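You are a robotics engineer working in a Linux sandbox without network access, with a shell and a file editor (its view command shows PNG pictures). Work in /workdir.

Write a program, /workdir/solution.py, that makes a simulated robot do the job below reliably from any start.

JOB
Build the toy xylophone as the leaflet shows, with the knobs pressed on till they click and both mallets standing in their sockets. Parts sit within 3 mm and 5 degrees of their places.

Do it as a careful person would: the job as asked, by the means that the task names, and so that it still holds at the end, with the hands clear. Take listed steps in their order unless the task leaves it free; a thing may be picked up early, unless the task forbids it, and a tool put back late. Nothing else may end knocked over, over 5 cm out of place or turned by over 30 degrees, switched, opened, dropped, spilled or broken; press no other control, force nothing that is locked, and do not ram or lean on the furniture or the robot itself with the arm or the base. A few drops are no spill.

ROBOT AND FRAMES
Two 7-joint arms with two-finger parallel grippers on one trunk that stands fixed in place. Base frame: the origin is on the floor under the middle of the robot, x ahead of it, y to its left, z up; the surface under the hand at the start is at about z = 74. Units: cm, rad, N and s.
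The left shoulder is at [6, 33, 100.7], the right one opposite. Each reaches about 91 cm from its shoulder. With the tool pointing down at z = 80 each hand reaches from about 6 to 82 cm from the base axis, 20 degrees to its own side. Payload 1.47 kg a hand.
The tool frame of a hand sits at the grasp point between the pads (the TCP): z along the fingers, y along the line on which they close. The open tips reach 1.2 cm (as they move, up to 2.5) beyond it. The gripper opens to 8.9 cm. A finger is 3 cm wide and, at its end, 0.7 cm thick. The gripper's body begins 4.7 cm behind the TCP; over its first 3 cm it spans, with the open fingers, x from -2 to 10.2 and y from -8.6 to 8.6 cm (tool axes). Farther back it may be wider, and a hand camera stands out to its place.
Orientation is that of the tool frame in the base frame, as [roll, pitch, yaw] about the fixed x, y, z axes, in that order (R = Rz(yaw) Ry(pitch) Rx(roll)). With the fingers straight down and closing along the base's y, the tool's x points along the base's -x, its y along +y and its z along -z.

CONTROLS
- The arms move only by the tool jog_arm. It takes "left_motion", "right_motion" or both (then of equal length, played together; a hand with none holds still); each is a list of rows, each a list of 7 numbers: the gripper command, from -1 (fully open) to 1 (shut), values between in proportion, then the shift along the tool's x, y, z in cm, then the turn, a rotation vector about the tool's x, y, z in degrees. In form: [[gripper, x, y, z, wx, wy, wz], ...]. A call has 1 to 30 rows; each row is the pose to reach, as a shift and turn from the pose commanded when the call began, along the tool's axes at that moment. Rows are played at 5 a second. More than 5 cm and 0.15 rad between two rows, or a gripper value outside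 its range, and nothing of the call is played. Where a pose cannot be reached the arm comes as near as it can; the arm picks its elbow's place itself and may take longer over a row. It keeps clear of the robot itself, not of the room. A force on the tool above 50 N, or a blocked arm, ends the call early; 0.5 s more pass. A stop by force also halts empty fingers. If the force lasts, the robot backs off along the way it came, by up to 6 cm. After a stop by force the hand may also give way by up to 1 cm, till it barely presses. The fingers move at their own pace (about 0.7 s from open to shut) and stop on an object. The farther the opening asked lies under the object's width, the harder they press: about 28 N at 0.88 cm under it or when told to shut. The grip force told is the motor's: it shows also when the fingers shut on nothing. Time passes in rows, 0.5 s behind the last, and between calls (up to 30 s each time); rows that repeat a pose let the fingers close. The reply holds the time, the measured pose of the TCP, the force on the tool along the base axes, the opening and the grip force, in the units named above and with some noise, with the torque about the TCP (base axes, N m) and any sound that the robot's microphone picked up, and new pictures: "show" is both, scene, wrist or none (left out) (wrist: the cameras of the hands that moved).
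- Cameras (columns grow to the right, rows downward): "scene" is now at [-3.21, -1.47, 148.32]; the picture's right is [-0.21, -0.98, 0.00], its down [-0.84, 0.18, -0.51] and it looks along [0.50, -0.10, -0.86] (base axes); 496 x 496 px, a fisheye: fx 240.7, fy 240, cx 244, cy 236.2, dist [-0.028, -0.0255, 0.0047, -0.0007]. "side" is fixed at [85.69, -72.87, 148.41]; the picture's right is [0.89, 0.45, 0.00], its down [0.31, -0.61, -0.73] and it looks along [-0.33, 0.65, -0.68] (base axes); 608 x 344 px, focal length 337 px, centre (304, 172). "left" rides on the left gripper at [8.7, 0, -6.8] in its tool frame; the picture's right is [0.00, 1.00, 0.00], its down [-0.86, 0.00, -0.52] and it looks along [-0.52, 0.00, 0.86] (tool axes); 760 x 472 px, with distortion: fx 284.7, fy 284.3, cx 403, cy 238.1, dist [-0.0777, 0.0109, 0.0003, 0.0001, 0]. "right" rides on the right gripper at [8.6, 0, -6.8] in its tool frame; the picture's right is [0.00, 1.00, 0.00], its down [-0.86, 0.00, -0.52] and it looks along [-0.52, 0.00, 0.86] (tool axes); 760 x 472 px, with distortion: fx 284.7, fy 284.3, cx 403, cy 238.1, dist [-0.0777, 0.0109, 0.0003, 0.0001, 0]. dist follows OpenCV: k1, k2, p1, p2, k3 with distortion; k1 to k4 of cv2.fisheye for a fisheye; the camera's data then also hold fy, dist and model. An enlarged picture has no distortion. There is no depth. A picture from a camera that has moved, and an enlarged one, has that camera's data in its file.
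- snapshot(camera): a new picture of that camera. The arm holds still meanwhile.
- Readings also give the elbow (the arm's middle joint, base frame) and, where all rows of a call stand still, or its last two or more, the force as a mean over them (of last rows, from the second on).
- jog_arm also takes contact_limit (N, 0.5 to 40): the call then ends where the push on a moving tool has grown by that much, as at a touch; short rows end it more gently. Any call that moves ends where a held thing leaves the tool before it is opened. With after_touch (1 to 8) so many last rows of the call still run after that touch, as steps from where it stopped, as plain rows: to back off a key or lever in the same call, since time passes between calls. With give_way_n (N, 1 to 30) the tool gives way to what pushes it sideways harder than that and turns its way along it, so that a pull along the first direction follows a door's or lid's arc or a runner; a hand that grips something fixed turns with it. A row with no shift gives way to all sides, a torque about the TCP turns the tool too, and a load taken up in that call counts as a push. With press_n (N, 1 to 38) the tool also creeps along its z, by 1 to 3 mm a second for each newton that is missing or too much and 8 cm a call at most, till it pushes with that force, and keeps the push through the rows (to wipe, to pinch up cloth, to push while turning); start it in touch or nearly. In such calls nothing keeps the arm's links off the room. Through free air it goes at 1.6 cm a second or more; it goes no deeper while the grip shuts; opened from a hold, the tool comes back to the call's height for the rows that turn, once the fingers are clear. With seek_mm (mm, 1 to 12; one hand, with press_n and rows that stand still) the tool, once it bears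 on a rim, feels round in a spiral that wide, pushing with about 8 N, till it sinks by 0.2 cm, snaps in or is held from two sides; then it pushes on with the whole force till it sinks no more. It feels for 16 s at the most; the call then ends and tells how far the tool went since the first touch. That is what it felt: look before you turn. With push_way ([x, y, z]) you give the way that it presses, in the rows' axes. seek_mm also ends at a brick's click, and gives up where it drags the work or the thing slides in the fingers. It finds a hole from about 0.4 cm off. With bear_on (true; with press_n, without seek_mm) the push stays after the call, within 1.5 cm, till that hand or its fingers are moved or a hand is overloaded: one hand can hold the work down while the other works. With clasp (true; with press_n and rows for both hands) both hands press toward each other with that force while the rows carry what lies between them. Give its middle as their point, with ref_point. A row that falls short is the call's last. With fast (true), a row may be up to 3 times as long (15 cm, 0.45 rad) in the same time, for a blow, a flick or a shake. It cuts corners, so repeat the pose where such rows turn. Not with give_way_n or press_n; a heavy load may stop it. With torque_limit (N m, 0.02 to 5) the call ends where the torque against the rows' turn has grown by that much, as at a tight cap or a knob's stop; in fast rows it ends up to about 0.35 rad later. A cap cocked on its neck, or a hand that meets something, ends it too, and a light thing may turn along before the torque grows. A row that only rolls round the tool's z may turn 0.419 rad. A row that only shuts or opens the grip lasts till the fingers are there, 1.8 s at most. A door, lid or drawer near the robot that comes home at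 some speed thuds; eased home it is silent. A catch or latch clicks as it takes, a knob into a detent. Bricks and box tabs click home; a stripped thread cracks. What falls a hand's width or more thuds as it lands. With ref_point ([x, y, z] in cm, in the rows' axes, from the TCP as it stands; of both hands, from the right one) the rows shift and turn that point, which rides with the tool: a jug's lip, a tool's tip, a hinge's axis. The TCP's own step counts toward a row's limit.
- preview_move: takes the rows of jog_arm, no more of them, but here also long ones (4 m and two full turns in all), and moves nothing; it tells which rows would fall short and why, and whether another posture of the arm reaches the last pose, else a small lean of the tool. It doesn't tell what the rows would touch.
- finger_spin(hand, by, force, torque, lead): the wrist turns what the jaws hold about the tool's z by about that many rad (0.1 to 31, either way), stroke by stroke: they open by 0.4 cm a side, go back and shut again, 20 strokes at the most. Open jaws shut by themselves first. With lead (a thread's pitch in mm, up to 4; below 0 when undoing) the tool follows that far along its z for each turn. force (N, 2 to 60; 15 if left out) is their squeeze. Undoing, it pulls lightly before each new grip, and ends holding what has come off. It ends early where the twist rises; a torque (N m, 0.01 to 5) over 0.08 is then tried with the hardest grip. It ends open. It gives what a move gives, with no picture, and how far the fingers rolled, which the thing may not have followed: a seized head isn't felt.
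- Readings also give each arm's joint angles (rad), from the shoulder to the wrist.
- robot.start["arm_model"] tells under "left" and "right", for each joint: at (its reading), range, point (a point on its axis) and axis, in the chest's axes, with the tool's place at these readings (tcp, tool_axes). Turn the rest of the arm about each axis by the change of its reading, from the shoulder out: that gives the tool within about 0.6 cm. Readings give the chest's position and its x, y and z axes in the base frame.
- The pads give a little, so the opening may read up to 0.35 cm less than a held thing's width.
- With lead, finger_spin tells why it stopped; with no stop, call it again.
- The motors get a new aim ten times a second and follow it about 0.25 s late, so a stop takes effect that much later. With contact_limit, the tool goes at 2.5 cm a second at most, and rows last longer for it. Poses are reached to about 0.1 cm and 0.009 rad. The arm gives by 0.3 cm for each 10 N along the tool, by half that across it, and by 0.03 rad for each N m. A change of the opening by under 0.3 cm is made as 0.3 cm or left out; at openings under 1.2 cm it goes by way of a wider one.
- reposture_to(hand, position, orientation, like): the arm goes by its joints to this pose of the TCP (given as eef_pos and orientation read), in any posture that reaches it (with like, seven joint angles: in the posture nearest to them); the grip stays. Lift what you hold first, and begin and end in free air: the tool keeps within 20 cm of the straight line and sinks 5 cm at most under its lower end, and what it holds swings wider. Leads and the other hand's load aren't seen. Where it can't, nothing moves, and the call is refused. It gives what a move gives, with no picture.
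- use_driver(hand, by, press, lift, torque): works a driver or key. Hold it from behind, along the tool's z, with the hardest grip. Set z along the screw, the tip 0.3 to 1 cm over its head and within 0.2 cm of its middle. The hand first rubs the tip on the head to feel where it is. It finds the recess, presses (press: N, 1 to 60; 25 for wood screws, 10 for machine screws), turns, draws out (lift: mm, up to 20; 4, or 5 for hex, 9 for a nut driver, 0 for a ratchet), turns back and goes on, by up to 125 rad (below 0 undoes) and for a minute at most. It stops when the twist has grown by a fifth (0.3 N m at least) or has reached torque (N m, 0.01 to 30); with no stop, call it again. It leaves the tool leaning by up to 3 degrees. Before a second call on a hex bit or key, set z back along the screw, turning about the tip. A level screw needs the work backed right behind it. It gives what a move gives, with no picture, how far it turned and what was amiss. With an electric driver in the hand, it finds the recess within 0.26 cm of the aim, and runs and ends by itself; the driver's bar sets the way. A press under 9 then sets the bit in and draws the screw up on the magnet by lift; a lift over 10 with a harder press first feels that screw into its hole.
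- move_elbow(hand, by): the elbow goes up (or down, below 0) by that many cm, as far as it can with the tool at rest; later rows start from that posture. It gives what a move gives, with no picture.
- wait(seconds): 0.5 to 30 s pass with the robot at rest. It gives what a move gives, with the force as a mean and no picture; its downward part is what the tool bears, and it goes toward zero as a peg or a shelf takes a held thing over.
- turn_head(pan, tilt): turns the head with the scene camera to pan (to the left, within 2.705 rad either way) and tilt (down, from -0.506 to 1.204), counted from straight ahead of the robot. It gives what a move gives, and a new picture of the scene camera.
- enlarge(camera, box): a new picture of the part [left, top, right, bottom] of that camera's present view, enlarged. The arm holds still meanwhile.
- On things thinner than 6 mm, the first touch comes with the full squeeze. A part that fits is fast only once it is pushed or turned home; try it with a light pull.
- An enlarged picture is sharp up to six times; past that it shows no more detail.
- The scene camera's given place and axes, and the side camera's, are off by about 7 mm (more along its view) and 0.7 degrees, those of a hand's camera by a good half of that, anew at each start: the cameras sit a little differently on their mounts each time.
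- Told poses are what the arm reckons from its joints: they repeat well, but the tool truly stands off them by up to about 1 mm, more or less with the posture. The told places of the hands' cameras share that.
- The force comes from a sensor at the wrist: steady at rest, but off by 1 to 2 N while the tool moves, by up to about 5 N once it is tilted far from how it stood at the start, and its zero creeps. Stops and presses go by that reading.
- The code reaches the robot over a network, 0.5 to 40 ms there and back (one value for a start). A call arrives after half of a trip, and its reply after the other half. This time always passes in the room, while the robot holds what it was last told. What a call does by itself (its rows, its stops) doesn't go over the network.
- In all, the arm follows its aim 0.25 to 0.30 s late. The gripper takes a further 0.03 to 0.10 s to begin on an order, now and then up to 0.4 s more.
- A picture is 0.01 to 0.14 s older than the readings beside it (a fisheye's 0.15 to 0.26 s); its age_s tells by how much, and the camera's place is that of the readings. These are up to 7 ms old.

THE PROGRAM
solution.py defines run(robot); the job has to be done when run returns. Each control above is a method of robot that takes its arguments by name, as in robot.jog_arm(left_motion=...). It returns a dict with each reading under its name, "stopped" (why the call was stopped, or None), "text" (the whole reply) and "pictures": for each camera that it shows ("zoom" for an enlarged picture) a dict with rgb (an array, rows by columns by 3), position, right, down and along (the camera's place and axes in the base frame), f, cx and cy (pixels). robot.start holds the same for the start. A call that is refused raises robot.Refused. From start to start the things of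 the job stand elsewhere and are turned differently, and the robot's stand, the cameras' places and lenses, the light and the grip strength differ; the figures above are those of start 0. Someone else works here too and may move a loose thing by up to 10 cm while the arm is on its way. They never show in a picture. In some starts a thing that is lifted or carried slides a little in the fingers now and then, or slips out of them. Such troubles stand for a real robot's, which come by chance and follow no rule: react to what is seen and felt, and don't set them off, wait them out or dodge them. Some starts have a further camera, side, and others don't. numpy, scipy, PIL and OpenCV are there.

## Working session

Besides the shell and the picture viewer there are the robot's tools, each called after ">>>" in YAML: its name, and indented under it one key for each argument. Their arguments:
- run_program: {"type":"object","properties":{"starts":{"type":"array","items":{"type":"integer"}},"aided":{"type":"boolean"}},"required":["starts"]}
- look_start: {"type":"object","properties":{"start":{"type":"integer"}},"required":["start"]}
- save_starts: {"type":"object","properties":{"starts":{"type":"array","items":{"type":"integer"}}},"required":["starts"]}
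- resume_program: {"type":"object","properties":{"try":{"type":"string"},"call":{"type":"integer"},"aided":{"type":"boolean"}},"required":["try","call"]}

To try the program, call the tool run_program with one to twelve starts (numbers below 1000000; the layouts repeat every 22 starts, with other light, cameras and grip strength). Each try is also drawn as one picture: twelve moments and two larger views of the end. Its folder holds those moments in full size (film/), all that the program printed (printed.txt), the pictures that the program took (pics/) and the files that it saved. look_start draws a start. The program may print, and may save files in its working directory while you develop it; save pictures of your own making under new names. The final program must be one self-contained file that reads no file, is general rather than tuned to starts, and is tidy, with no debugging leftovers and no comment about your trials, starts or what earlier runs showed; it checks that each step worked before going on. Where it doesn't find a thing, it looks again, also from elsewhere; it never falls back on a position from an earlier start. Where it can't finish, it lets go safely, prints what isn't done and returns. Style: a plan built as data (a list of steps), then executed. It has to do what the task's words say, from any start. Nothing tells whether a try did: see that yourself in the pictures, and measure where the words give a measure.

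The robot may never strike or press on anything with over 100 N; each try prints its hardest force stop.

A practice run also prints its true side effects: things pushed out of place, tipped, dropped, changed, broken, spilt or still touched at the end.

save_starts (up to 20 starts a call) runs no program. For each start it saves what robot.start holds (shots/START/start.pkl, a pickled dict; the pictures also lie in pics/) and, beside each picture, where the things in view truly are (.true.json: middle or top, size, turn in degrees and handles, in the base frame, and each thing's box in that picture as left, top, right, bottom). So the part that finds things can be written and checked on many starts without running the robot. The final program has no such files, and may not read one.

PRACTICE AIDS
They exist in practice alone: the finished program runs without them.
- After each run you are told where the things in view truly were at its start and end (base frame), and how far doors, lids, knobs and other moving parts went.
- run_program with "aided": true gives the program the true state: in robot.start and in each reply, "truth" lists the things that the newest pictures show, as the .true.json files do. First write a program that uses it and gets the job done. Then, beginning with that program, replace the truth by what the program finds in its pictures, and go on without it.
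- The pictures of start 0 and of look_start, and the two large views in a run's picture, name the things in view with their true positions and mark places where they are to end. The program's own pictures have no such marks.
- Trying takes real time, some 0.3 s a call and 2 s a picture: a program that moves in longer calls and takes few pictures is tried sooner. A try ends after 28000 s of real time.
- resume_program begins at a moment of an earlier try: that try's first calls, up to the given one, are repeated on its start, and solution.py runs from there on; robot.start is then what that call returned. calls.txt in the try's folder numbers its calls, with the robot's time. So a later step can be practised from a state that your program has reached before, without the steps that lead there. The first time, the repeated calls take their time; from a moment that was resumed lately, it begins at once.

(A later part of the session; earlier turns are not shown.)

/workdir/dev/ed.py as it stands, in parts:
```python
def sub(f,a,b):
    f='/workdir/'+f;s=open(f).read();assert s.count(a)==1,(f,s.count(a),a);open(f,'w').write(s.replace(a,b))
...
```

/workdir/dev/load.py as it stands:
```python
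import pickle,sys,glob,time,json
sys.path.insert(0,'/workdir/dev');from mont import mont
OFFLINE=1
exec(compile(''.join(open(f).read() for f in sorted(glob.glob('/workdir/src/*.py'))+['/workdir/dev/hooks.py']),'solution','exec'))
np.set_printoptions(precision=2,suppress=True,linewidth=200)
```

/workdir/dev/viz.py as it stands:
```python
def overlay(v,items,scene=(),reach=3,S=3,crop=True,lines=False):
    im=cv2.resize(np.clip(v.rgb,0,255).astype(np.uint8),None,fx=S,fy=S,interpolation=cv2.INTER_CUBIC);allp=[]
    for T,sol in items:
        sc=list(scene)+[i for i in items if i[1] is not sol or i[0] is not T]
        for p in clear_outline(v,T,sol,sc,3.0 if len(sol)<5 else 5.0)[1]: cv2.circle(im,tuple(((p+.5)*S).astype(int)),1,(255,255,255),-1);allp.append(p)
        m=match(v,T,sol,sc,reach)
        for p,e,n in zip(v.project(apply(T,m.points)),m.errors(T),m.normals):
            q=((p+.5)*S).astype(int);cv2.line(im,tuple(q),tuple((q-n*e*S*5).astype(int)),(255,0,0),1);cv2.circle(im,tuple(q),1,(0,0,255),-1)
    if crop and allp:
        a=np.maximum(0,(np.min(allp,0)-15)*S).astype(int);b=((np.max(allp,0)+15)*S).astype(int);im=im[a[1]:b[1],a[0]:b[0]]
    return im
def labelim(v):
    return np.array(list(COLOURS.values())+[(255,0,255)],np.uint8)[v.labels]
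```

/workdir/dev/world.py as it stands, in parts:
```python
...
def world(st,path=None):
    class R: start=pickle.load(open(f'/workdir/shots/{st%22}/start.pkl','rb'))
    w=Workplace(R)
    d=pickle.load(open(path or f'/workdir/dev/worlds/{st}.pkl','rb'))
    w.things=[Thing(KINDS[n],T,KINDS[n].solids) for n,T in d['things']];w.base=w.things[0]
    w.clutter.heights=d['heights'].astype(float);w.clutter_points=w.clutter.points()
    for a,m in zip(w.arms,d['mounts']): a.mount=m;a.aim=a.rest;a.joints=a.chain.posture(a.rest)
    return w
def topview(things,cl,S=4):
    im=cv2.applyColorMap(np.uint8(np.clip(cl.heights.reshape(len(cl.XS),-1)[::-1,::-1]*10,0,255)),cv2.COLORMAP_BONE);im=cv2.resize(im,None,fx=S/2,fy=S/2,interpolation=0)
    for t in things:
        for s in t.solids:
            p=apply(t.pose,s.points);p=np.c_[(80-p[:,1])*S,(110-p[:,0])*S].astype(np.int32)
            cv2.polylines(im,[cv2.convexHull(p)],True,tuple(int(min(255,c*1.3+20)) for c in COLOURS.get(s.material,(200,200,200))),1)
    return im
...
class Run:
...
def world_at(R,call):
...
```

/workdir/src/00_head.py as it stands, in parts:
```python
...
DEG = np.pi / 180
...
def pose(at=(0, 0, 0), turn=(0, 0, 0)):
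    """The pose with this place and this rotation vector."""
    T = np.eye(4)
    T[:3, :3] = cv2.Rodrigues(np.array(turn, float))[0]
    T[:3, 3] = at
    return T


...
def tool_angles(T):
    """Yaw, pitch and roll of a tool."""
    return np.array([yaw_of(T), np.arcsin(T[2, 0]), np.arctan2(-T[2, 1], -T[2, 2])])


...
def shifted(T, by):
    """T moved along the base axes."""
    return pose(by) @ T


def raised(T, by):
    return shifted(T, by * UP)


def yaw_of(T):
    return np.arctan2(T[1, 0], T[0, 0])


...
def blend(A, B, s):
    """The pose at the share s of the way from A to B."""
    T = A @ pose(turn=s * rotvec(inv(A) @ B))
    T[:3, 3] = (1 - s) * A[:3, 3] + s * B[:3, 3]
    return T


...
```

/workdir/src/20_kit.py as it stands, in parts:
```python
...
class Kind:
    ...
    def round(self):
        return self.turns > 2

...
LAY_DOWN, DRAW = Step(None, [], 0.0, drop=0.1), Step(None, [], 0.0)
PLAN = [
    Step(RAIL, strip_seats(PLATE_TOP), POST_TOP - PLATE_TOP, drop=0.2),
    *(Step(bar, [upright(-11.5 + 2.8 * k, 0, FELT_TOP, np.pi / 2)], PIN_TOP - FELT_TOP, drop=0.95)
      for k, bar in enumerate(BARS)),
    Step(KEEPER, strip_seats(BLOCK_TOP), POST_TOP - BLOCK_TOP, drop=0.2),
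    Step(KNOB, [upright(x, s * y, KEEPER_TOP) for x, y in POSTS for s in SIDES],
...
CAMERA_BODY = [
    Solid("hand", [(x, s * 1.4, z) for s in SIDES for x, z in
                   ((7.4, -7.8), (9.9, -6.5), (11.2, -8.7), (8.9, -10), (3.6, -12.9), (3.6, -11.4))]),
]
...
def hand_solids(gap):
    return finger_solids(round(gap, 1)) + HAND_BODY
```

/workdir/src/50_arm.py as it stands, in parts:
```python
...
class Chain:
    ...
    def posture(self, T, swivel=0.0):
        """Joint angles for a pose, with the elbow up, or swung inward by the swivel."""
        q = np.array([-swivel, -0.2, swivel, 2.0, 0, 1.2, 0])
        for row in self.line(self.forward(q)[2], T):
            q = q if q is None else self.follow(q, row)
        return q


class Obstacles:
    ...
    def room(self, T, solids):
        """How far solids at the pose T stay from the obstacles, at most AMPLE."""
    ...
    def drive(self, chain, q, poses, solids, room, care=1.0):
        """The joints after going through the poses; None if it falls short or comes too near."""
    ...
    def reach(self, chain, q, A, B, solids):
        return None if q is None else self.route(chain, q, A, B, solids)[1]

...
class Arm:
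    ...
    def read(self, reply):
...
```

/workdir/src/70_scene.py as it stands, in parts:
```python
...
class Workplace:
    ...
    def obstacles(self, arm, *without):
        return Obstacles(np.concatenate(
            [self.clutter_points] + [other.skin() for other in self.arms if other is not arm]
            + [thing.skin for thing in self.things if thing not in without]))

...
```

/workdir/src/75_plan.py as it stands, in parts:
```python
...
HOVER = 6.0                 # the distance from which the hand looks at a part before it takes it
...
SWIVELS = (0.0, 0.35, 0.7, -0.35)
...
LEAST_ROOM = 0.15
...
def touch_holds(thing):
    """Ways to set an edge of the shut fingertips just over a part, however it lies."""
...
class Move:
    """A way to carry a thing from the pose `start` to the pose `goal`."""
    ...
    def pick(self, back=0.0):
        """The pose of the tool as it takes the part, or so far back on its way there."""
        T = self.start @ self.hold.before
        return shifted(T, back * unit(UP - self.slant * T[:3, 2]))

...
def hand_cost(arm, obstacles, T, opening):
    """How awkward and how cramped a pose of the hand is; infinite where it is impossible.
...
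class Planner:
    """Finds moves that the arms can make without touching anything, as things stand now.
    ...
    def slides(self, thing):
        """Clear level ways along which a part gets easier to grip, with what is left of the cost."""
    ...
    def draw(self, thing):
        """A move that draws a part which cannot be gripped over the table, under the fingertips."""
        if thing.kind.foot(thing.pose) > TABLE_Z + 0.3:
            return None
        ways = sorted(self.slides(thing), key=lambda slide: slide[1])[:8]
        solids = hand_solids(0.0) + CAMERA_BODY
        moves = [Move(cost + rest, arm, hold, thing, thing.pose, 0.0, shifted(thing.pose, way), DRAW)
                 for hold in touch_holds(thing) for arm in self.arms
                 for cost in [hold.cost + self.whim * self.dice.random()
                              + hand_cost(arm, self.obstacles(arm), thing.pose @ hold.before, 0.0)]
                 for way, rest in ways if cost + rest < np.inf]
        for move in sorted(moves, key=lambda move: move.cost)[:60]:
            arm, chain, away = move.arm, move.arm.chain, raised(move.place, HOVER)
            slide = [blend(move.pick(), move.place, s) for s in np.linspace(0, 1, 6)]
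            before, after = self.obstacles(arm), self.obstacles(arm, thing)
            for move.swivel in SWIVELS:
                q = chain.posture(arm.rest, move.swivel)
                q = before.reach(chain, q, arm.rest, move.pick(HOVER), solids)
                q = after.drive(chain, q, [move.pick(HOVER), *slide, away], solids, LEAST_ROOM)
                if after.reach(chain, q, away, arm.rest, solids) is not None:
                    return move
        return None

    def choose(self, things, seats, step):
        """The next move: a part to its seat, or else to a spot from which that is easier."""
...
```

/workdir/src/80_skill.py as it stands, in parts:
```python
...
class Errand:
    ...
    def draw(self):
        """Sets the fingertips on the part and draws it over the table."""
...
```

```bash
cd /workdir; cat src/50_arm.py
```

```text
# ---------------------------------------------------------------- the arms

FOLD, STRETCH = 21.0, 64.9      # from the shoulder to the wrist, at the least and at the most
WRIST_BACK, WRIST_SIDE = 24.7, 7.6
GIVE = 0.075            # cm for each N on the tool
HARDEST = 47.0          # N


class Chain:
    """The kinematics and the bulk of one arm."""

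    def __init__(self, model, chest):
        self.at, self.limits = np.array(model["at"]), np.array(model["range"])
        # With the elbow folded or the wrist straight, the arm swings its elbow aside by itself.
        self.limits[3, 1], self.limits[5, 0] = 3.0, 0.05
        self.points = apply(chest, model["point"])
        self.axes = unit(np.array(model["axis"])) @ chest[:3, :3].T
        home = pose(model["tcp"])
        home[:3, :3] = Rotation.from_matrix(np.array(model["tool_axes"]).T).as_matrix()
        self.home, self.shoulder = chest @ home, self.points[0]
        self.outward = np.sign(self.shoulder[1])

    def forward(self, q):
        """A point on each joint's axis, those axes, and the pose of the tool."""
        T, points, axes = np.eye(4), np.empty((7, 3)), np.empty((7, 3))
        for k, (point, axis) in enumerate(zip(self.points, self.axes)):
            points[k], axes[k] = T[:3, :3] @ point + T[:3, 3], T[:3, :3] @ axis
            turn = pose(turn=axis * (q[k] - self.at[k]))
            turn[:3, 3] = point - turn[:3, :3] @ point
            T = T @ turn
        return points, axes, T @ self.home

    def leeway(self, q):
        """How far the joints are from their ends, and from where shoulder or wrist flip over."""
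        return min(*q - self.limits[:, 0], *self.limits[:, 1] - q,
                   np.hypot(q[1], np.cos(q[2])) / 6, np.hypot(q[5], np.cos(q[4])) / 3.5)

    def follow(self, q, goal, leeway=0.1):
        """The joints after the least motion to a pose; None if it leaves them too little leeway."""
        for _ in range(12):
            points, axes, T = self.forward(q)
            error = np.r_[(goal[:3, 3] - T[:3, 3]) / 100,
                          cv2.Rodrigues(goal[:3, :3] @ T[:3, :3].T)[0].ravel()]
            if norm(error[:3]) < 5e-4 and norm(error[3:]) < 3e-3:
                return q if self.leeway(q) > leeway else None
            J = np.r_[np.cross(axes, T[:3, 3] - points).T / 100, axes.T]
            step = J.T @ np.linalg.solve(J @ J.T + 2e-5 * np.eye(6), error)
            q = q + step / max(1, norm(step) / 0.4)
        return None

    def balls(self, q):
        """Balls (x, y, z, radius) that hold the links."""
        points, axes, T = self.forward(q)
        shoulder, upper, elbow, wrist = points[[1, 2, 3, 5]]
        back = axes[4] * (axes[4] @ (elbow - wrist))
        flange = T[:3, 3] - WRIST_BACK * T[:3, 2]
        knuckle, joint = self.outward * axes[3], self.outward * axes[5]
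        balls = [(*(shoulder + s * (upper - shoulder)), 6.0) for s in (0.3, 0.6, 0.9)]
        balls += [(*elbow, 5.8), (*(elbow + 7.5 * knuckle), 5.8), (*wrist, 5.0),
                  (*((flange + wrist) / 2), 4.8), (*(flange - T[:3, 2]), 5.0),
                  (*(flange + 3 * T[:3, 2]), 4.6)]
        balls += [(*(wrist + s * back + out * knuckle), 5.2)
                  for s, out in ((0.88, 8), (0.78, 7), (0.72, 2), (0.6, 0), (0.5, 0))]
        balls += [(*(wrist + s * back + out * joint), 4.4)
                  for s, out in ((0.4, 0.5), (0.3, 2.5), (0.2, 5.5), (0.1, 7), (0, 7))]
        return np.array(balls)

    def stretch(self, T):
        """The least distance from shoulder to wrist, and the last joint's angle, at a pose."""
        x, y, z = (T[:3, 3] - self.shoulder) @ T[:3, :3]
        return np.hypot(z - WRIST_BACK, np.hypot(x, y) - WRIST_SIDE), np.arctan2(y, x)

    def outward_of(self, T):
        """The level way from the shoulder to the flange."""
        return (T[:3, 3] - WRIST_BACK * T[:3, 2] - self.shoulder) * (1, 1, 0)

    def strain(self, T):
        """How awkward a pose is; infinite where it is out of reach."""
        stretch, roll = self.stretch(T)
        if not FOLD < stretch < STRETCH - 0.4 or abs(roll) > 160 * DEG:
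            return np.inf
        return (0.1 * max(stretch - 60, 0) ** 2 + max(abs(roll) / DEG - 80, 0) / 40
                + 0.15 * max(30 - norm(self.outward_of(T)), 0))

    def drawn_in(self, T):
        """The pose, moved toward the shoulder or away from it as far as it is out of reach."""
        for _ in range(5):
            stretch = self.stretch(T)[0]
            excess = stretch - np.clip(stretch, FOLD + 2, STRETCH - 0.6)
            T = shifted(T, -excess * unit(self.outward_of(T)))
        return T

    def line(self, A, B):
        """Rows from one pose to another, turning the way round that the wrist allows."""
        ends = []
        for T in (A, B):
            yaw, pitch, roll = tool_angles(T)
            bearing = np.arctan2(*self.outward_of(T)[1::-1])
            ends.append(np.r_[T[:3, 3], bearing + wrap(yaw - bearing), pitch, roll])
        way = ends[1] - ends[0]
        rows = int(max(norm(way[:3]) / 4, np.abs(way[3:]).sum() / 0.14)) + 1
        return [tool(v[:3], *v[3:]) for v in np.linspace(*ends, rows + 1)[1:]]

    def posture(self, T, swivel=0.0):
        """Joint angles for a pose, with the elbow up, or swung inward by the swivel."""
        q = np.array([-swivel, -0.2, swivel, 2.0, 0, 1.2, 0])
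        for row in self.line(self.forward(q)[2], T):
            q = q if q is None else self.follow(q, row)
        return q


class Obstacles:
    """Points that an arm has to keep clear of."""
    AMPLE = 1.5
    MARGINS = {"hand": 0.4}

    def __init__(self, points):
        self.points, self.tree = points, cKDTree(points, balanced_tree=False)

    def room(self, T, solids):
        """How far solids at the pose T stay from the obstacles, at most AMPLE."""
        centres, least = apply(T, [solid.centre for solid in solids]), self.AMPLE
        nearest = self.tree.query(centres, distance_upper_bound=20)[0]
        for solid, centre, distance in zip(solids, centres, nearest):
            margin = self.MARGINS.get(solid.material, 0)
            reach = solid.radius + margin + max(least, 0)
            if centre[2] - reach < TABLE_Z > apply(T, solid.points)[:, 2].min() - 2 * margin:
                return -1.0
            if distance < reach:
                near = self.points[self.tree.query_ball_point(centre, reach)]
                least = min(least, solid.distance(apply(inv(T), near)).min() - margin)
        return least

    def spare(self, chain, q):
        """How far the links of an arm stay from the obstacles and the table."""
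        balls = chain.balls(q)
        nearest = self.tree.query(balls[:, :3], distance_upper_bound=9)[0]
        return (np.minimum(nearest, balls[:, 2] - TABLE_Z) - balls[:, 3]).min()

    def drive(self, chain, q, poses, solids, room, care=1.0):
        """The joints after going through the poses; None if it falls short or comes too near."""
        if q is None or any(self.room(blend(A, B, s), solids) < room
                            for A, B in zip(poses, poses[1:]) for s in (1, 2 / 3, 1 / 3)):
            return None
        least, leeway = 0.8 * care, 0.1 * care
        if care < 0.5:
            least, leeway = min(0.4, self.spare(chain, q) - 0.2), min(0.06, chain.leeway(q) - 0.01)
        for T in poses[1:]:
            q = chain.follow(q, T, leeway)
            if q is None or self.spare(chain, q) < least:
                return None
        return q

    def route(self, chain, q, A, B, solids, care=1.0):
        """Rows that lead clear from A to B, and the joints at their end, or None for both.

        With less care the margins are narrower; the least care lets an arm out of a tight place."""
        room = min(self.room(A, solids), self.room(B, solids)) - 0.1
        room = np.clip(room, 0.3 * care - 0.25, 0.6 * care + 0.3)
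        top = max(A[2, 3], B[2, 3])
        ways = [[raised(A, up * (A[2, 3] < 100)), raised(B, up * (B[2, 3] < 100))] for up in (3, 9)]
        for z in (top + up for up in (0, 6, 12, 20) if top + up < 116):
            a, b = raised(A, z - A[2, 3]), raised(B, z - B[2, 3])
            middle = chain.line(a, b)
            middle = middle[len(middle) // 2]
            ways += [[a, b], [a, shifted(middle, (44 - middle[0, 3], -0.3 * middle[1, 3], 0)), b]]
        for way in [[]] * bool(apart(A, B)[0] < 4) + ways:
            stops = [A, *map(chain.drawn_in, way), B]
            poses = [A] + [row for a, b in zip(stops, stops[1:]) for row in chain.line(a, b) + [b]]
            end = self.drive(chain, q, poses, solids, room, care)
            if end is not None:
                return poses[1:], end
        return None, None

    def reach(self, chain, q, A, B, solids):
        return None if q is None else self.route(chain, q, A, B, solids)[1]

    def swing(self, chain, q, end, solids):
        """Postures that lead clear to the last one, if need be by way of an upright upper arm."""
        least = min(self.spare(chain, q), 0.5) - 0.2
        for way in ([end], [np.r_[q[0], 0, q[2], end[3:]], end]):
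            if all(self.spare(chain, p) > least and self.room(chain.forward(p)[2], solids) > 0.5
                   for a, b in zip([q] + way, way) for p in np.linspace(a, b, 30)[1:]):
                return way
        return []


class Arm:
    """One arm with its hand and camera. `aim` is the pose last commanded."""

    def __init__(self, robot, side):
        self.robot, self.side = robot, side
        chest = pose(robot.start["chest position"])
        chest[:3, :3] = Rotation.from_matrix(np.array(robot.start["chest axes"]).T).as_matrix()
        self.chain = Chain(robot.start["arm_model"][side], chest)
        self.rest = tool((41, 33, 110) if side == "left" else (38, -42, 110), 0)
        self.mount, self.gain, self.clicks = np.eye(4), None, 0
        self.read(robot.start)
        self.aim, self.opening = self.measured, OPEN

    def read(self, reply):
        self.measured = pose(reply[f"{self.side}_eef_pos"])
        angles = reply[f"{self.side}_orientation"]
        self.measured[:3, :3] = Rotation.from_euler("xyz", angles).as_matrix()
        self.joints = np.array(reply[f"{self.side}_joint angles"])
        self.gap = float(np.clip(reply[f"{self.side}_finger_gap"], 0, OPEN))
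        self.force = np.array(reply[f"{self.side}_contact_force"])
        self.reply = reply
        self.clicks += any(line.startswith("heard") and ("snap" in line or "click" in line)
                           for line in reply["text"].splitlines())
        note(self, reply)  #dbg

    def play(self, poses, **options):
        """Goes through the poses; tells whether it got to the last one without a stop."""
        for k in range(0, len(poses), 30):
            rows = [[1 - 2 * self.opening / OPEN, *step[:3], *step[3:] / DEG]
                    for step in (twist(inv(self.aim) @ T) for T in poses[k:k + 30])]
            self.read(self.robot.jog_arm(**{f"{self.side}_motion": rows}, **options))
            self.aim = poses[k + len(rows) - 1]
            if self.reply["stopped"] or "out of reach" in self.reply["text"]:
                self.aim = self.measured
                return False
        return True

    def glide(self, goal, step=1.0, **options):
        """Goes straight to a near pose in short rows."""
        distance, angle = apart(self.aim, goal)
        rows = int(max(distance / step, angle / 0.06)) + 1
        return self.play([blend(self.aim, goal, (k + 1) / rows) for k in range(rows)], **options)

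    def feel(self, goal, limit, step):
        """Goes straight to a pose, but stops at a touch; tells how far it fell short."""
        start = self.aim
        if self.glide(goal, step, contact_limit=limit):
            return 0.0
        way = goal[:3, 3] - start[:3, 3]
        share = np.clip((self.measured[:3, 3] - start[:3, 3]) @ way / (way @ way), 0, 1)
        if "row's line" in (self.reply["stopped"] or ""):
            self.aim = blend(start, goal, share)
        return (1 - share) * norm(way)

    def press(self, unloaded):
        """Pushes down ever harder till it hears a click, and lets up; tells whether it heard one.

        A loaded arm tends away from its shoulder, so the aim yields to keep the push straight."""
        start, clicks = self.aim, self.clicks
        way = -UP - 0.4 * unit(self.chain.outward_of(start))
        for _ in range(16):
            push = self.force - unloaded
            log(" press", push, self.measured[:3, 3])  #dbg
            if self.clicks > clicks or norm(self.force) > HARDEST:
                break
            more = np.clip(HARDEST + 1 - norm(self.force), 2, 6)
            step = GIVE * (more * way + 0.6 * push * (1, 1, 0))
            if not self.play([shifted(self.aim, step)] * 2):
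                break
        self.glide(start, 0.7)
        return self.clicks > clicks

    def grip(self, opening):
        self.opening = opening
        self.play([self.aim] * 2)

    def take_posture(self, joints):
        T = self.chain.forward(joints)[2]
        angles = Rotation.from_matrix(T[:3, :3]).as_euler("xyz")
        try:
            self.read(self.robot.reposture_to(hand=self.side, position=list(T[:3, 3]),
                                              orientation=list(angles), like=list(joints)))
        except self.robot.Refused as refusal:
            raise NoWay(f"the {self.side} arm cannot change its posture: {refusal}") from None
        self.aim = self.measured if self.reply["stopped"] else T

    def look(self):
        self.play([self.aim] * 2, show="wrist")
        view = View(self.reply["pictures"][self.side], self.gain, self.mount, self.gap)
        self.gain = view.gain
        keep(self, self.reply["pictures"][self.side])  #dbg
        return view

    def skin(self):
        """Points round the whole arm, at a safe distance."""
        hand = [(*apply(self.aim, at), 6.0) for at in ((0, 0, -2), (0, 0, -11), (7, 0, -9))]
        balls = np.r_[self.chain.balls(self.joints), hand]
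        ways = unit(grid(*[np.linspace(-1, 1, 6)] * 3))
        return (balls[:, None, :3] + (balls[:, None, 3:] + 2.5) * ways).reshape(-1, 3)
```

```bash
cd /workdir; cat > dev/t10.py <<'E'
exec(open('/workdir/dev/world.py').read())
log=lambda *a:None
R=Run('020_start98');w=world_at(R,200)
th=[t for t in w.things if t.kind.name=='blue bar'][0]
print(th.pose.round(2), yaw_of(th.pose)/DEG)
P=Planner(w)
t=time.time();sl=sorted(P.slides(th),key=lambda s:s[1]);print(len(sl),[(s[0].round(1),round(s[1],1)) for s in sl[:8]],time.time()-t)
hs=[(hold.cost+hand_cost(a,P.obstacles(a),th.pose@hold.before,0.0),a.side,hold) for hold in touch_holds(th) for a in w.arms]
hs=sorted([h for h in hs if h[0]<np.inf],key=lambda h:h[0]);print(len(hs))
for c,s,h in hs[:10]: print(round(c,1),s,(th.pose@h.before)[:3,3].round(1),(tool_angles(th.pose@h.before)/DEG).round())
m=P.draw(th);print(m and (m.cost,m.goal[:3,3]))
step=[s for s in PLAN if s.kind is th.kind][0]
t=time.time();m=Planner(w).choose([th],[w.base.pose@s for s in step.seats],step);print(m and (m.cost,m.step is DRAW,m.step is LAY_DOWN),time.time()-t)
cv2.imwrite('dev/a.png',topview(w.things,w.clutter,S=6))
E
python3 dev/t10.py
```

```text
[[  0.45  -0.89   0.    86.08]
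 [  0.89   0.45   0.   -26.96]
 [  0.     0.     1.    74.  ]
 [  0.     0.     0.     1.  ]] 63.22928680588446
40 [(array([ -7. , -12.1,   0. ]), np.float64(4.2)), (array([-5.5, -9.5,  0. ]), np.float64(4.6)), (array([-4. , -6.9,  0. ]), np.float64(4.8)), (array([-2.5, -4.3,  0. ]), np.float64(5.5)), (array([-1.4, -7.9,  0. ]), np.float64(5.9)), (array([ -1.9, -10.8,   0. ]), np.float64(6.2)), (array([ 1. , -1.7,  0. ]), np.float64(6.4)), (array([ 1.5, -1.3,  0. ]), np.float64(6.7))] 1.0623490810394287
21
4.1 right [ 85.7 -26.9  78.2] [-15.  40.  -0.]
4.2 right [ 85.2 -26.7  78.1] [-15.  50.  -0.]
4.8 right [ 85.2 -27.8  78.2] [-30.  40.  -0.]
5.1 right [ 84.8 -27.6  78.1] [-30.  50.  -0.]
5.9 right [ 86.3 -24.8  78.1] [ 0. 50. -0.]
6.0 right [ 83.8 -29.5  78.1] [-45.  50.  -0.]
6.2 right [ 86.2 -25.8  78.2] [-15.  40.  -0.]
6.2 right [ 85.6 -27.7  78.1] [60. 50. -0.]
6.3 right [ 84.7 -28.8  78.2] [-45.  40.  -0.]
6.5 right [ 84.2 -29.9  78.2] [-45.  40.  -0.]
(np.float64(11.25753561956823), array([ 87.08, -28.69,  74.  ]))
(np.float64(11.25753561956823), True, False) 16.819315195083618
```

View /workdir/dev/a.png

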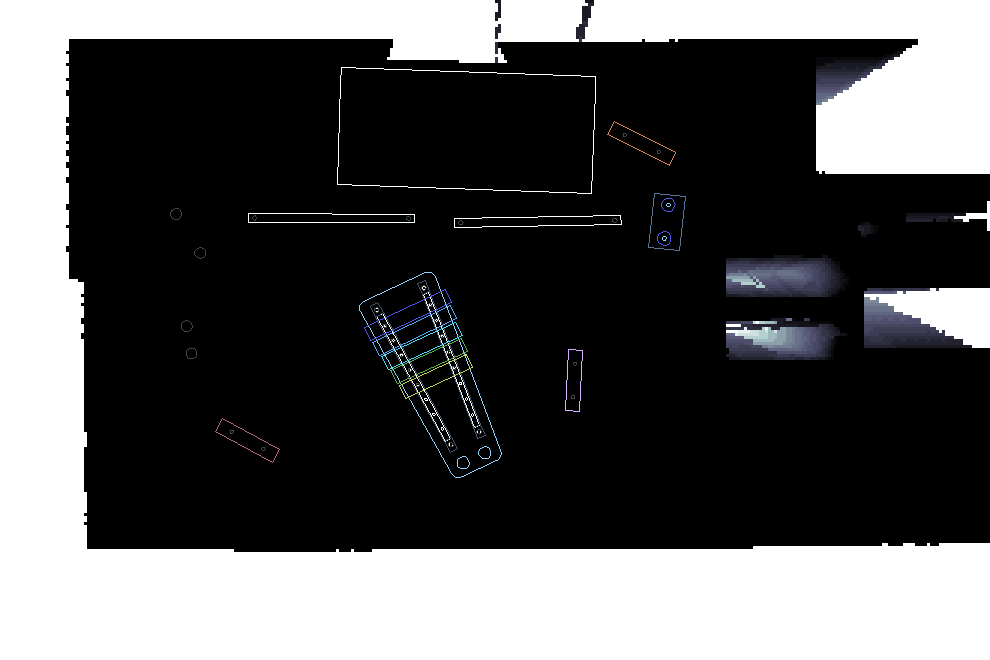

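```bash
cd /workdir; cat > dev/t10.py <<'E'
exec(open('/workdir/dev/world.py').read())
log=lambda *a:None
for w in (world(10),world_at(Run('020_start98'),200)):
  th=[t for t in w.things if t.kind.name=='blue bar'][0]
  print(th.pose[:3,3].round(2), yaw_of(th.pose)/DEG, w.arms[1].chain.shoulder)
  P=Planner(w);self=P;thing=th
  sl=sorted(P.slides(th),key=lambda s:s[1]);print(len(sl),[(s[0][:2].round(1).tolist(),round(float(s[1]),1)) for s in sl[:20]])
  hs=[(hold.cost+hand_cost(a,P.obstacles(a),th.pose@hold.before,0.0),a,hold) for hold in touch_holds(th) for a in w.arms]
  hs=sorted([h for h in hs if h[0]<np.inf],key=lambda h:h[0]);print(len(hs))
  solids = hand_solids(0.0) + CAMERA_BODY
  for c,arm,h in hs[:22]:
    res=[]
    for way,rest in sl[:14]:
        move=Move(c,arm,h,th,th.pose,0.0,shifted(th.pose,way),DRAW)
        chain,away=arm.chain,raised(move.place,HOVER)
        slide=[blend(move.pick(),move.place,s) for s in np.linspace(0,1,6)]
        before,after=self.obstacles(arm),self.obstacles(arm,thing)
        r='-'
        for sw in SWIVELS:
            q=chain.posture(arm.rest,sw)
            q=before.reach(chain,q,arm.rest,move.pick(HOVER),solids)
            if q is None: continue
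            r='r'
            q2=after.drive(chain,q,[move.pick(HOVER),slide[0]],solids,LEAST_ROOM)
            if q2 is None: continue
            r='p'
            q=after.drive(chain,q,[move.pick(HOVER),*slide,away],solids,LEAST_ROOM)
            if q is None: continue
            r='d'
            if after.reach(chain,q,away,arm.rest,solids) is not None: r='OK';break
        res.append(r)
    print(round(c,1),(th.pose@h.before)[:3,3].round(1),(tool_angles(th.pose@h.before)/DEG).round(),' '.join(res))
E
timeout 570 python3 dev/t10.py
```

```text
[ 86.27 -27.28  74.  ] 63.07595341688535 [  6.03 -32.99 100.72]
41 [([-7.0, -12.1], 4.3), ([-5.5, -9.5], 4.6), ([-4.0, -6.9], 4.9), ([-2.5, -4.3], 5.7), ([-1.4, -7.9], 6.1), ([-1.9, -10.8], 6.4), ([1.0, -1.7], 6.6), ([1.5, -1.3], 6.8), ([0.3, -2.0], 6.9), ([-2.4, -13.8], 7.0), ([-0.9, -4.9], 7.1), ([0.9, -4.9], 7.1), ([-0.3, -2.0], 10.0), ([2.0, 0.0], inf), ([5.0, 0.0], inf), ([8.0, 0.0], inf), ([11.0, 0.0], inf), ([1.9, 0.7], inf), ([1.5, 1.3], inf), ([-1.5, 1.3], inf)]
25
4.1 [ 85.9 -27.2  78.2] [-15.  40.  -0.] p p p p p p p p p p p p p OK
4.2 [ 85.4 -27.1  78.1] [-15.  50.  -0.] r r r r r r r r r r r r r r
4.7 [ 86.4 -26.1  78.2] [-15.  40.  -0.] p p p p p p OK OK p p p p p OK
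4.8 [ 85.4 -28.1  78.2] [-30.  40.  -0.] p p p p p p OK OK p p p p p OK
5.1 [ 85.  -27.9  78.1] [-30.  50.  -0.] p p p p p p OK OK p p p p p OK
5.2 [ 86.9 -25.2  78.2] [ 0. 40. -0.] p p p p p p p p p p p p p p
5.4 [ 84.8 -29.2  78.2] [-30.  40.  -0.] p p p p p p p p p p p p p OK
5.7 [ 86.  -26.   78.1] [-15.  50.  -0.] r r r r r r r r r r r r r r
5.7 [ 84.4 -29.   78.1] [-30.  50.  -0.] p p p p p p p p p p p p p OK
6.0 [ 84.  -29.8  78.1] [-45.  50.  -0.] - - - - - - - - - - - - - -
6.1 [ 84.9 -29.1  78.2] [-45.  40.  -0.] p p p p p p OK OK OK p p p OK p
6.2 [ 84.6 -28.8  78.1] [-45.  50.  -0.] p p p p p p OK p OK p p p OK p
6.5 [ 85.8 -28.   78.1] [60. 50. -0.] r r r r r r r r r r r r r r
6.5 [ 84.4 -30.2  78.2] [-45.  40.  -0.] - - - - - - - - - - - - - -
6.6 [ 84.8 -30.2  78.1] [60. 50. -0.] r r r r r r r r r r r r r r
6.9 [ 86.1 -27.4  77.9] [60. 60. -0.] r r r r r r r r r r r r r r
6.9 [ 85.3 -29.1  78.1] [60. 50. -0.] r r r r r r r r r r r r r r
7.1 [ 83.7 -32.3  78.1] [60. 50. -0.] - - - - - - - - - - - - - -
7.4 [ 84.2 -31.2  78.1] [60. 50. -0.] - - - - - - - - - - - - - -
7.5 [ 84.5 -30.8  78.2] [60. 40. -0.] - - - - - - - - - - - - - -
7.9 [ 85.5 -25.9  77.9] [-15.  60.  -0.] p p p p p p p p p p p p p p
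7.9 [ 83.9 -31.9  78.2] [60. 40. -0.] - - - - - - - - - - - - - -
[ 86.08 -26.96  74.  ] 63.22928680588446 [  6.03 -32.99 100.72]
40 [([-7.0, -12.1], 4.2), ([-5.5, -9.5], 4.6), ([-4.0, -6.9], 4.8), ([-2.5, -4.3], 5.5), ([-1.4, -7.9], 5.9), ([-1.9, -10.8], 6.2), ([1.0, -1.7], 6.4), ([1.5, -1.3], 6.7), ([1.9, -0.7], 6.7), ([-2.4, -13.8], 6.8), ([-0.9, -4.9], 6.9), ([0.3, -2.0], 7.0), ([0.9, -4.9], 7.0), ([1.9, 0.7], 7.6), ([-0.3, -2.0], 10.0), ([2.0, 0.0], inf), ([5.0, 0.0], inf), ([8.0, 0.0], inf), ([11.0, 0.0], inf), ([1.5, 1.3], inf)]
21
4.1 [ 85.7 -26.9  78.2] [-15.  40.  -0.] p p p p p p p p OK p p p p OK
4.2 [ 85.2 -26.7  78.1] [-15.  50.  -0.] r r r r r r r r r r r r r r
4.8 [ 85.2 -27.8  78.2] [-30.  40.  -0.] p p p p p p OK OK OK p p p p p
5.1 [ 84.8 -27.6  78.1] [-30.  50.  -0.] p p p p p p OK OK OK p p p p p
5.9 [ 86.3 -24.8  78.1] [ 0. 50. -0.] - - - - - - - - - - - - - -
6.0 [ 83.8 -29.5  78.1] [-45.  50.  -0.] - - - - - - - - - - - - - -
6.2 [ 86.2 -25.8  78.2] [-15.  40.  -0.] p p p p p p OK OK OK p p p p p
6.2 [ 85.6 -27.7  78.1] [60. 50. -0.] r r r r r r r r r r r r r r
6.3 [ 84.7 -28.8  78.2] [-45.  40.  -0.] p p p p p p OK OK p p p OK p p
6.5 [ 84.2 -29.9  78.2] [-45.  40.  -0.] p p p p p p p OK OK p p p p OK
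6.8 [ 84.6 -29.8  78.1] [60. 50. -0.] r r r r r r r r r r r r r r
6.8 [ 85.9 -27.1  77.9] [60. 60. -0.] - - - - - - - - - - - - - -
7.0 [ 83.5 -32.   78.1] [60. 50. -0.] - - - - - - - - - - - - - -
7.2 [ 84.8 -29.4  78.2] [60. 40. -0.] OK OK OK p OK OK p p p p OK p p p
7.2 [ 86.7 -24.8  78.2] [ 0. 40. -0.] p p p p p p p p p p p p p p
7.3 [ 84.  -30.9  78.1] [60. 50. -0.] - - - - - - - - - - - - - -
7.3 [ 86.5 -26.   77.9] [60. 60. -0.] - - - - - - - - - - - - - -
7.3 [ 84.3 -30.5  78.2] [60. 40. -0.] OK OK OK OK OK OK p p p p OK OK p p
7.3 [ 85.1 -28.8  78.1] [60. 50. -0.] r r r r r r r r r r r r r r
7.8 [ 83.7 -31.5  78.2] [60. 40. -0.] - - - - - - - - - - - - - -
8.6 [ 83.7 -30.9  78.2] [-60.  40.  -0.] - - - - - - - - - - - - - -
```

```bash
cd /workdir; cat dev/ed.py; python3 - <<'E'
exec(open('dev/ed.py').read())
f='src/75_plan.py'
sub(f,'''key=lambda slide: slide[1])[:8]
''','''key=lambda slide: slide[1])[:12]
''')
sub(f,'''        for move in sorted(moves, key=lambda move: move.cost)[:60]:
            arm, chain, away = move.arm, move.arm.chain, raised(move.place, HOVER)
            slide = [blend(move.pick(), move.place, s) for s in np.linspace(0, 1, 6)]
''','''        clear = ((move, slide) for move in sorted(moves, key=lambda move: move.cost)
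                 for slide in [[blend(move.pick(), move.place, s) for s in np.linspace(0, 1, 6)]]
                 if all(self.obstacles(move.arm, thing).room(T, solids) > LEAST_ROOM for T in slide))
        for move, slide in itertools.islice(clear, 60):
            arm, chain, away = move.arm, move.arm.chain, raised(move.place, HOVER)
''')
E
dev/build.sh dev/run_b.py; timeout 500 python3 dev/tplan.py 10; cat src/80_skill.py src/90_run.py
```

```text
def sub(f,a,b):
    f='/workdir/'+f;s=open(f).read();assert s.count(a)==1,(f,s.count(a),a);open(f,'w').write(s.replace(a,b))
def between(f,a,b,new):
    f='/workdir/'+f;s=open(f).read();assert s.count(a)==1,(f,s.count(a),a);i=s.index(a);j=s.index(b,i+1) if b else len(s);open(f,'w').write(s[:i]+new+s[j:])
2156 solution.py
10 12s gree l c7 p20 o-2 | teal r c7 p10 o-0 | blue r c11 p40 o1 7s
# ---------------------------------------------------------------- handling a part

TOUCH, PUSH = 3.0, 8.0      # N
CLEAR = 0.7                 # the height over its posts at which a part is lined up at last
SEATED = 0.5                # a part that sits no higher than this is on its posts
# After a miss: so far ahead, and so far swung about the end that the camera sees.
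NUDGES = ((0, 0), (0, 0), (0, 0.007), (0, -0.007), (0.15, 0), (-0.15, 0), (0, 0.014), (0, -0.014))


def misfit(kind, A, B):
    """How far the ends, or the foot, of a part lie apart in two poses: level, and in height."""
    ends = kind.spine(2, 0.85)[:1 if kind.round else 2]
    offs = [apply(A, ends) - apply(T, ends) for T in kind.alike(B)]
    return min((norm(off[:, :2], 1).max(), np.abs(off[:, 2]).max()) for off in offs)


def poise(workplace, thing, place, height):
    """Brings a hand, the nearer one if it can, over a place on a part with its fingers shut."""
    for arm in sorted(workplace.arms, key=lambda arm: norm(arm.aim[:3, 3] - place)):
        workplace.park(workplace.arms[arm is workplace.arms[0]])
        obstacles = workplace.obstacles(arm, thing)
        ways = [(hand_cost(arm, obstacles, T, 0.0) + 0.2 * apart(arm.aim, T)[1], T)
                for yaw in np.arange(-180, 180, 30) * DEG for T in [tool(place, yaw)]]
        for _, T in sorted((way for way in ways if way[0] < np.inf), key=lambda way: way[0]):
            arm.grip(0.0)
            with contextlib.suppress(NoWay):
                workplace.travel(arm, raised(T, height))
                return arm
    raise Trouble(f"no hand gets over the {thing.kind.name}")


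def press_home(workplace, thing, seat, step):
    """Pushes a part down in its seat with shut fingertips, a knob till it clicks."""
    kind, base = thing.kind, workplace.base
    for x in kind.taps:
        spot = apply(seat, (x, 0, kind.bounds[1, 2] + tip_of(0)))
        arm = poise(workplace, thing, apply(base.pose, spot), step.lead + 1.5)
        workplace.sight_base([arm.look()], without=[thing])
        top, unloaded = tool(apply(base.pose, spot), yaw_of(arm.aim)), arm.force
        arm.glide(raised(top, step.lead + 0.5))
        for force in (TOUCH, PUSH):
            height = arm.feel(raised(top, -SEATED), force, 0.1) - SEATED
            log(" tap", arm.side, height)  #dbg
            if height < SEATED:
                break
        there = abs(height) < SEATED
        if there and step.click and not any(arm.press(unloaded) for _ in range(3)):
            print(f"A {kind.name} was pressed as hard as the arm may, but no click was heard.")
        arm.glide(raised(top, step.lead + 2))
        if not there:
            raise Trouble(f"the {kind.name} does not sit right")
    workplace.book(thing, seat)
    workplace.park(arm)


class Errand:
    """One move being made. `held` is the pose of the part in the frame of the tool."""

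    def __init__(self, workplace, move):
        self.workplace, self.move = workplace, move
        self.arm, self.thing, self.kind = move.arm, move.thing, move.thing.kind
        self.seat = inv(workplace.base.pose) @ move.goal
        self.held = None

    @property
    def holding(self):
        hold = self.move.hold
        return not self.arm.opening and hold.width - 0.5 < self.arm.gap < hold.span + 0.3

    def draw(self):
        """Sets the fingertips on the part and draws it over the table."""
        move, arm = self.move, self.arm
        depth = apply(move.start, self.kind.bulk.points)[:, 2].max() - TABLE_Z
        if not arm.feel(move.pick(0.3), TOUCH + 1, 0.5) and arm.feel(move.pick(-depth), TOUCH, 0.1):
            log(" touch", arm.force, arm.measured[:3, 3])  #dbg
            arm.glide(raised(arm.aim, -TOUCH * GIVE))
            arm.glide(shifted(arm.aim, (move.goal - move.start)[:3, 3]), 0.6)
            log(" drawn", arm.force, arm.measured[:3, 3])  #dbg
            self.thing.pose = move.goal
        arm.glide(raised(arm.aim, HOVER), 1.5)

    def take(self):
        """Looks at the part from close by, grips it and lifts it."""
        workplace, move, arm, thing = self.workplace, self.move, self.arm, self.thing
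        lean, view, fits = 0.02 if self.kind is MALLET else 0.003, arm.look(), []
        for reaches in (WIDE_SEARCH, WIDE_SEARCH[2:]):
            fits.append(resting(move.start, thing.solids, (1.5, 1.5, 0.05, lean, lean, 0.1)))
            fit([view], fits[-1:], workplace.scene(thing), reaches)
        part = max(fits, key=lambda estimate: estimate.share)
        log(" at pick", part.share, part.change[:6] * SHOW, part.doubt[:2], "wide", fits[0].share)  #dbg
        if part.share < self.kind.proof or (move.step is not LAY_DOWN and part.doubt[:2].max() > 0.6):
            raise Trouble(f"the {self.kind.name} is not where it was")
        move.start = raised(part.pose, move.start[2, 3] - part.pose[2, 3])
        arm.glide(move.pick(HOVER - 1))
        if arm.feel(move.pick(), TOUCH + 1, 0.5) < 0.25:
            arm.grip(0.0)
        log(" gap", arm.gap, arm.force)  #dbg
        if self.holding:
            self.held = inv(move.hold.after)
        else:
            arm.grip(move.opening)
        arm.glide(move.pick(HOVER), 1.5)
        if not self.holding:
            raise Trouble(f"the fingers did not get hold of the {self.kind.name}")

    def inspect(self, with_base=False):
        """Sees how the part lies in the fingers; gives its pose, and that of its seat."""
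        workplace, hold, view = self.workplace, self.move.hold, self.arm.look()
        guess, base = view.tool @ inv(hold.after), workplace.base.pose
        pads = guess @ pose(apply(hold.after, (0, 0, tip_of(hold.width) - 0.5)))
        sways = (0.05 if self.thing.tidy else 0.15,) * 2 if self.kind is MALLET else (0.005, 0.02)
        part = Estimate(guess, (0.3, 0.15, 0.15, *sways, 0.02), self.thing.solids, pads)
        if with_base:
            base = workplace.sight_base([view], part, without=[self.thing])
        else:
            fit([view], [part], workplace.scene(self.thing), WIDE_SEARCH)
        log(" held", part.share, part.change[:6] * SHOW, "true", true_change(self.kind, guess, pads))  #dbg
        if not self.holding or part.share < self.kind.proof:
            raise Trouble(f"the {self.kind.name} is not in the fingers as it should be")
        self.held = inv(view.tool) @ part.pose
        return part.pose, base @ self.seat

    def bring(self, T):
        """Carries the part to a pose."""
        self.workplace.travel(self.arm, T @ inv(self.held), self.thing,
                              [self.kind.bulk.moved(self.held)])

    def line_up(self):
        """Holds the part just over its posts; gives the pose of the tool that seats it."""
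        arm = self.arm
        for look in range(4):
            part, seat = self.inspect(with_base=True)
            if self.kind.round:
                seat = seat @ spun(yaw_of(inv(seat) @ part))
            home = seat @ inv(part) @ arm.aim
            error = misfit(self.kind, part, seat)[0]
            log("   misfit", error, "height", part[2, 3] - seat[2, 3])  #dbg
            arm.glide(raised(home, self.move.step.lead + CLEAR))
            if look and error < 0.12:
                break
        return home

    def lower(self, home):
        """Lets the part down over its posts; tells whether it went onto them.

        A knob that rubs on the tapered tip of its post is pushed on."""
        arm, step = self.arm, self.move.step
        for force in (TOUCH, PUSH):
            height = step.drop + arm.feel(raised(home, step.drop), force, 0.2)
            log(" lower", height)  #dbg
            if not (step.click and SEATED < height < step.lead - 0.2):
                break
        return height < max(step.drop + 0.3, SEATED)

    def let_go(self, step):
        self.arm.grip(self.move.hold.width + RELEASE_SLACK)
        self.held = None
        self.arm.glide(withdrawn(self.arm.aim, step), 1.5)

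    def looks_seated(self):
        """Whether a picture shows the part in its seat beyond doubt."""
        part = resting(self.thing.pose, self.thing.solids, (0.5, 0.5, 0.5, 0.05, 0.05, 0.05))
        base = self.workplace.sight_base([self.arm.look()], part, without=[self.thing])
        aside, above = misfit(self.kind, part.pose, base @ self.seat)
        log(" seated", part.share, aside, above, "tilt", np.arccos(min(1, part.pose[2, 2])) / DEG, true_of(self.kind, self.thing.place) if self.kind is MALLET else "")  #dbg
        if part.share > self.kind.proof and aside > 0.8:
            raise Trouble(f"the {self.kind.name} lies beside its seat")
        return part.share > self.kind.proof and max(aside, above) < SEATED

    def put_in(self):
        """Puts the part into its seat, and makes sure that it sits there."""
        workplace, arm, step = self.workplace, self.arm, self.move.step
        self.inspect()
        self.bring(raised(workplace.base.pose @ self.seat, step.lead + SIGHT))
        for ahead, swing in NUDGES:
            home = self.line_up()
            pivot = upright(*home[:3, 3], yaw_of(home)) @ pose((CAMERA[0, 3], 0, 0))
            home = pivot @ upright(ahead, 0, 0, swing) @ inv(pivot) @ home
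            if ahead or swing:
                arm.glide(raised(home, step.lead + CLEAR))
            if self.lower(home):
                break
            arm.glide(raised(home, step.lead + CLEAR), 0.5)
        else:
            raise Trouble(f"the {self.kind.name} does not go into its seat")
        self.let_go(step)
        self.thing.pose = workplace.base.pose @ self.seat
        if not step.click and self.looks_seated():
            workplace.book(self.thing, self.seat)
        else:
            press_home(workplace, self.thing, self.seat, step)

    def put_down(self, T):
        """Lowers the part till it touches, or to a pose, and lets go of it."""
        self.arm.feel(raised(T @ inv(self.held), -0.05), TOUCH, 0.4)
        self.thing.pose = self.arm.aim @ self.held
        self.let_go(LAY_DOWN)

    def make(self):
        """Makes the move; tells whether it is known afterwards how the part lies."""
        move, toppled = self.move, self.thing.toppled
        self.workplace.park(self.arm, move.swivel)
        self.arm.grip(move.opening)
        self.workplace.travel(self.arm, move.pick(HOVER))
        if move.step is DRAW:
            self.draw()
        elif move.step is LAY_DOWN:
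            self.take()
            self.bring(raised(move.goal, SIGHT))
            self.put_down(move.goal)
            self.thing.pose, self.thing.fetched = move.goal, True
        else:
            self.take()
            self.put_in()
        self.workplace.park(self.arm, move.swivel)
        return not (move.step is DRAW or (toppled and move.step is LAY_DOWN))

    def give_up(self):
        """If the hand still has the part, it takes it back, or else puts it down where it is.

        A knob that has left the pads may have lodged behind them, so it is taken back, too."""
        if self.held is None or (self.arm.gap < 0.3 and self.kind is not KNOB):
            return
        back = self.move.start
        try:
            self.bring(raised(back, SIGHT + 2 * (self.kind is MALLET)))
        except Trouble:
            back = self.arm.aim @ self.held
            back = raised(back, TABLE_Z - self.kind.foot(back))
        if self.arm.gap > 0.3:
            self.put_down(back)
        else:
            self.let_go(LAY_DOWN)


# ---------------------------------------------------------------- the job

PATIENCE = 15               # after so many tries for one seat, the job is given up


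def press_if_threaded(workplace, step, things):
    """Finishes a part that has fallen into a seat; tells whether there was one."""
    for thing, seat in itertools.product(things, workplace.free_seats(step)):
        if max(misfit(step.kind, thing.pose, seat)) < SEATED:
            press_home(workplace, thing, inv(workplace.base.pose) @ seat, step)
            return True
    return False


def next_move(workplace, step, things, setbacks, spoilt):
    """The best move for one of the things; a spoilt one is made again only if there is no other."""
    for shunned in [spoilt] + [[]] * bool(spoilt):
        if move := Planner(workplace, setbacks, shunned).choose(
                things, workplace.free_seats(step), step):
            return move
    raise Trouble(f"no {step.kind.name} was found within reach")


def fill_seat(workplace, step):
    """Fills one seat of a step, looking the table over anew after each setback."""
    seated, setbacks, spoilt, doubted, sure = len(workplace.seated), 0, [], None, True
    for _ in range(PATIENCE):
        errand = None
        try:
            if not sure:
                workplace.look_again(step, setbacks - 1, doubted)
            things = [thing for thing in workplace.things if thing.kind is step.kind]
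            if not press_if_threaded(workplace, step, things):
                move = next_move(workplace, step, things, setbacks, spoilt)
                errand, doubted = Errand(workplace, move), move.thing
                mark(workplace, move)  #dbg
                sure = errand.make()
        except Trouble as trouble:
            log("TROUBLE", trouble)  #dbg
            print(f"Setback: {trouble}.")
            setbacks, sure = setbacks + 1, False
            if errand:
                spoilt.append(errand.move)
                errand.give_up()
        if len(workplace.seated) > seated:
            return
    raise Trouble(f"no {step.kind.name} could be fitted")


def run(robot):
    workplace = Workplace(robot)
    steps = list(PLAN)
    try:
        workplace.get_ready()
        while steps:
            while workplace.free_seats(steps[0]):
                fill_seat(workplace, steps[0])
            del steps[0]
        print("The xylophone is built.")
    except (Trouble, robot.Refused) as trouble:
        print(f"Stopped: {trouble}. Not fitted:", ", ".join(step.kind.name for step in steps))
    for arm in workplace.arms:
        with contextlib.suppress(Trouble):
            workplace.park(arm)
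```

```bash
cd /workdir; tail -5 solution.py
```

```text
    try: _run(robot)
    except Exception as t:
        import traceback; log(traceback.format_exc()); print("CRASH", repr(t))
    finally:
        pickle.dump(dict(shots=SHOTS, marks=MARKS), open("log.pkl", "wb"))
```

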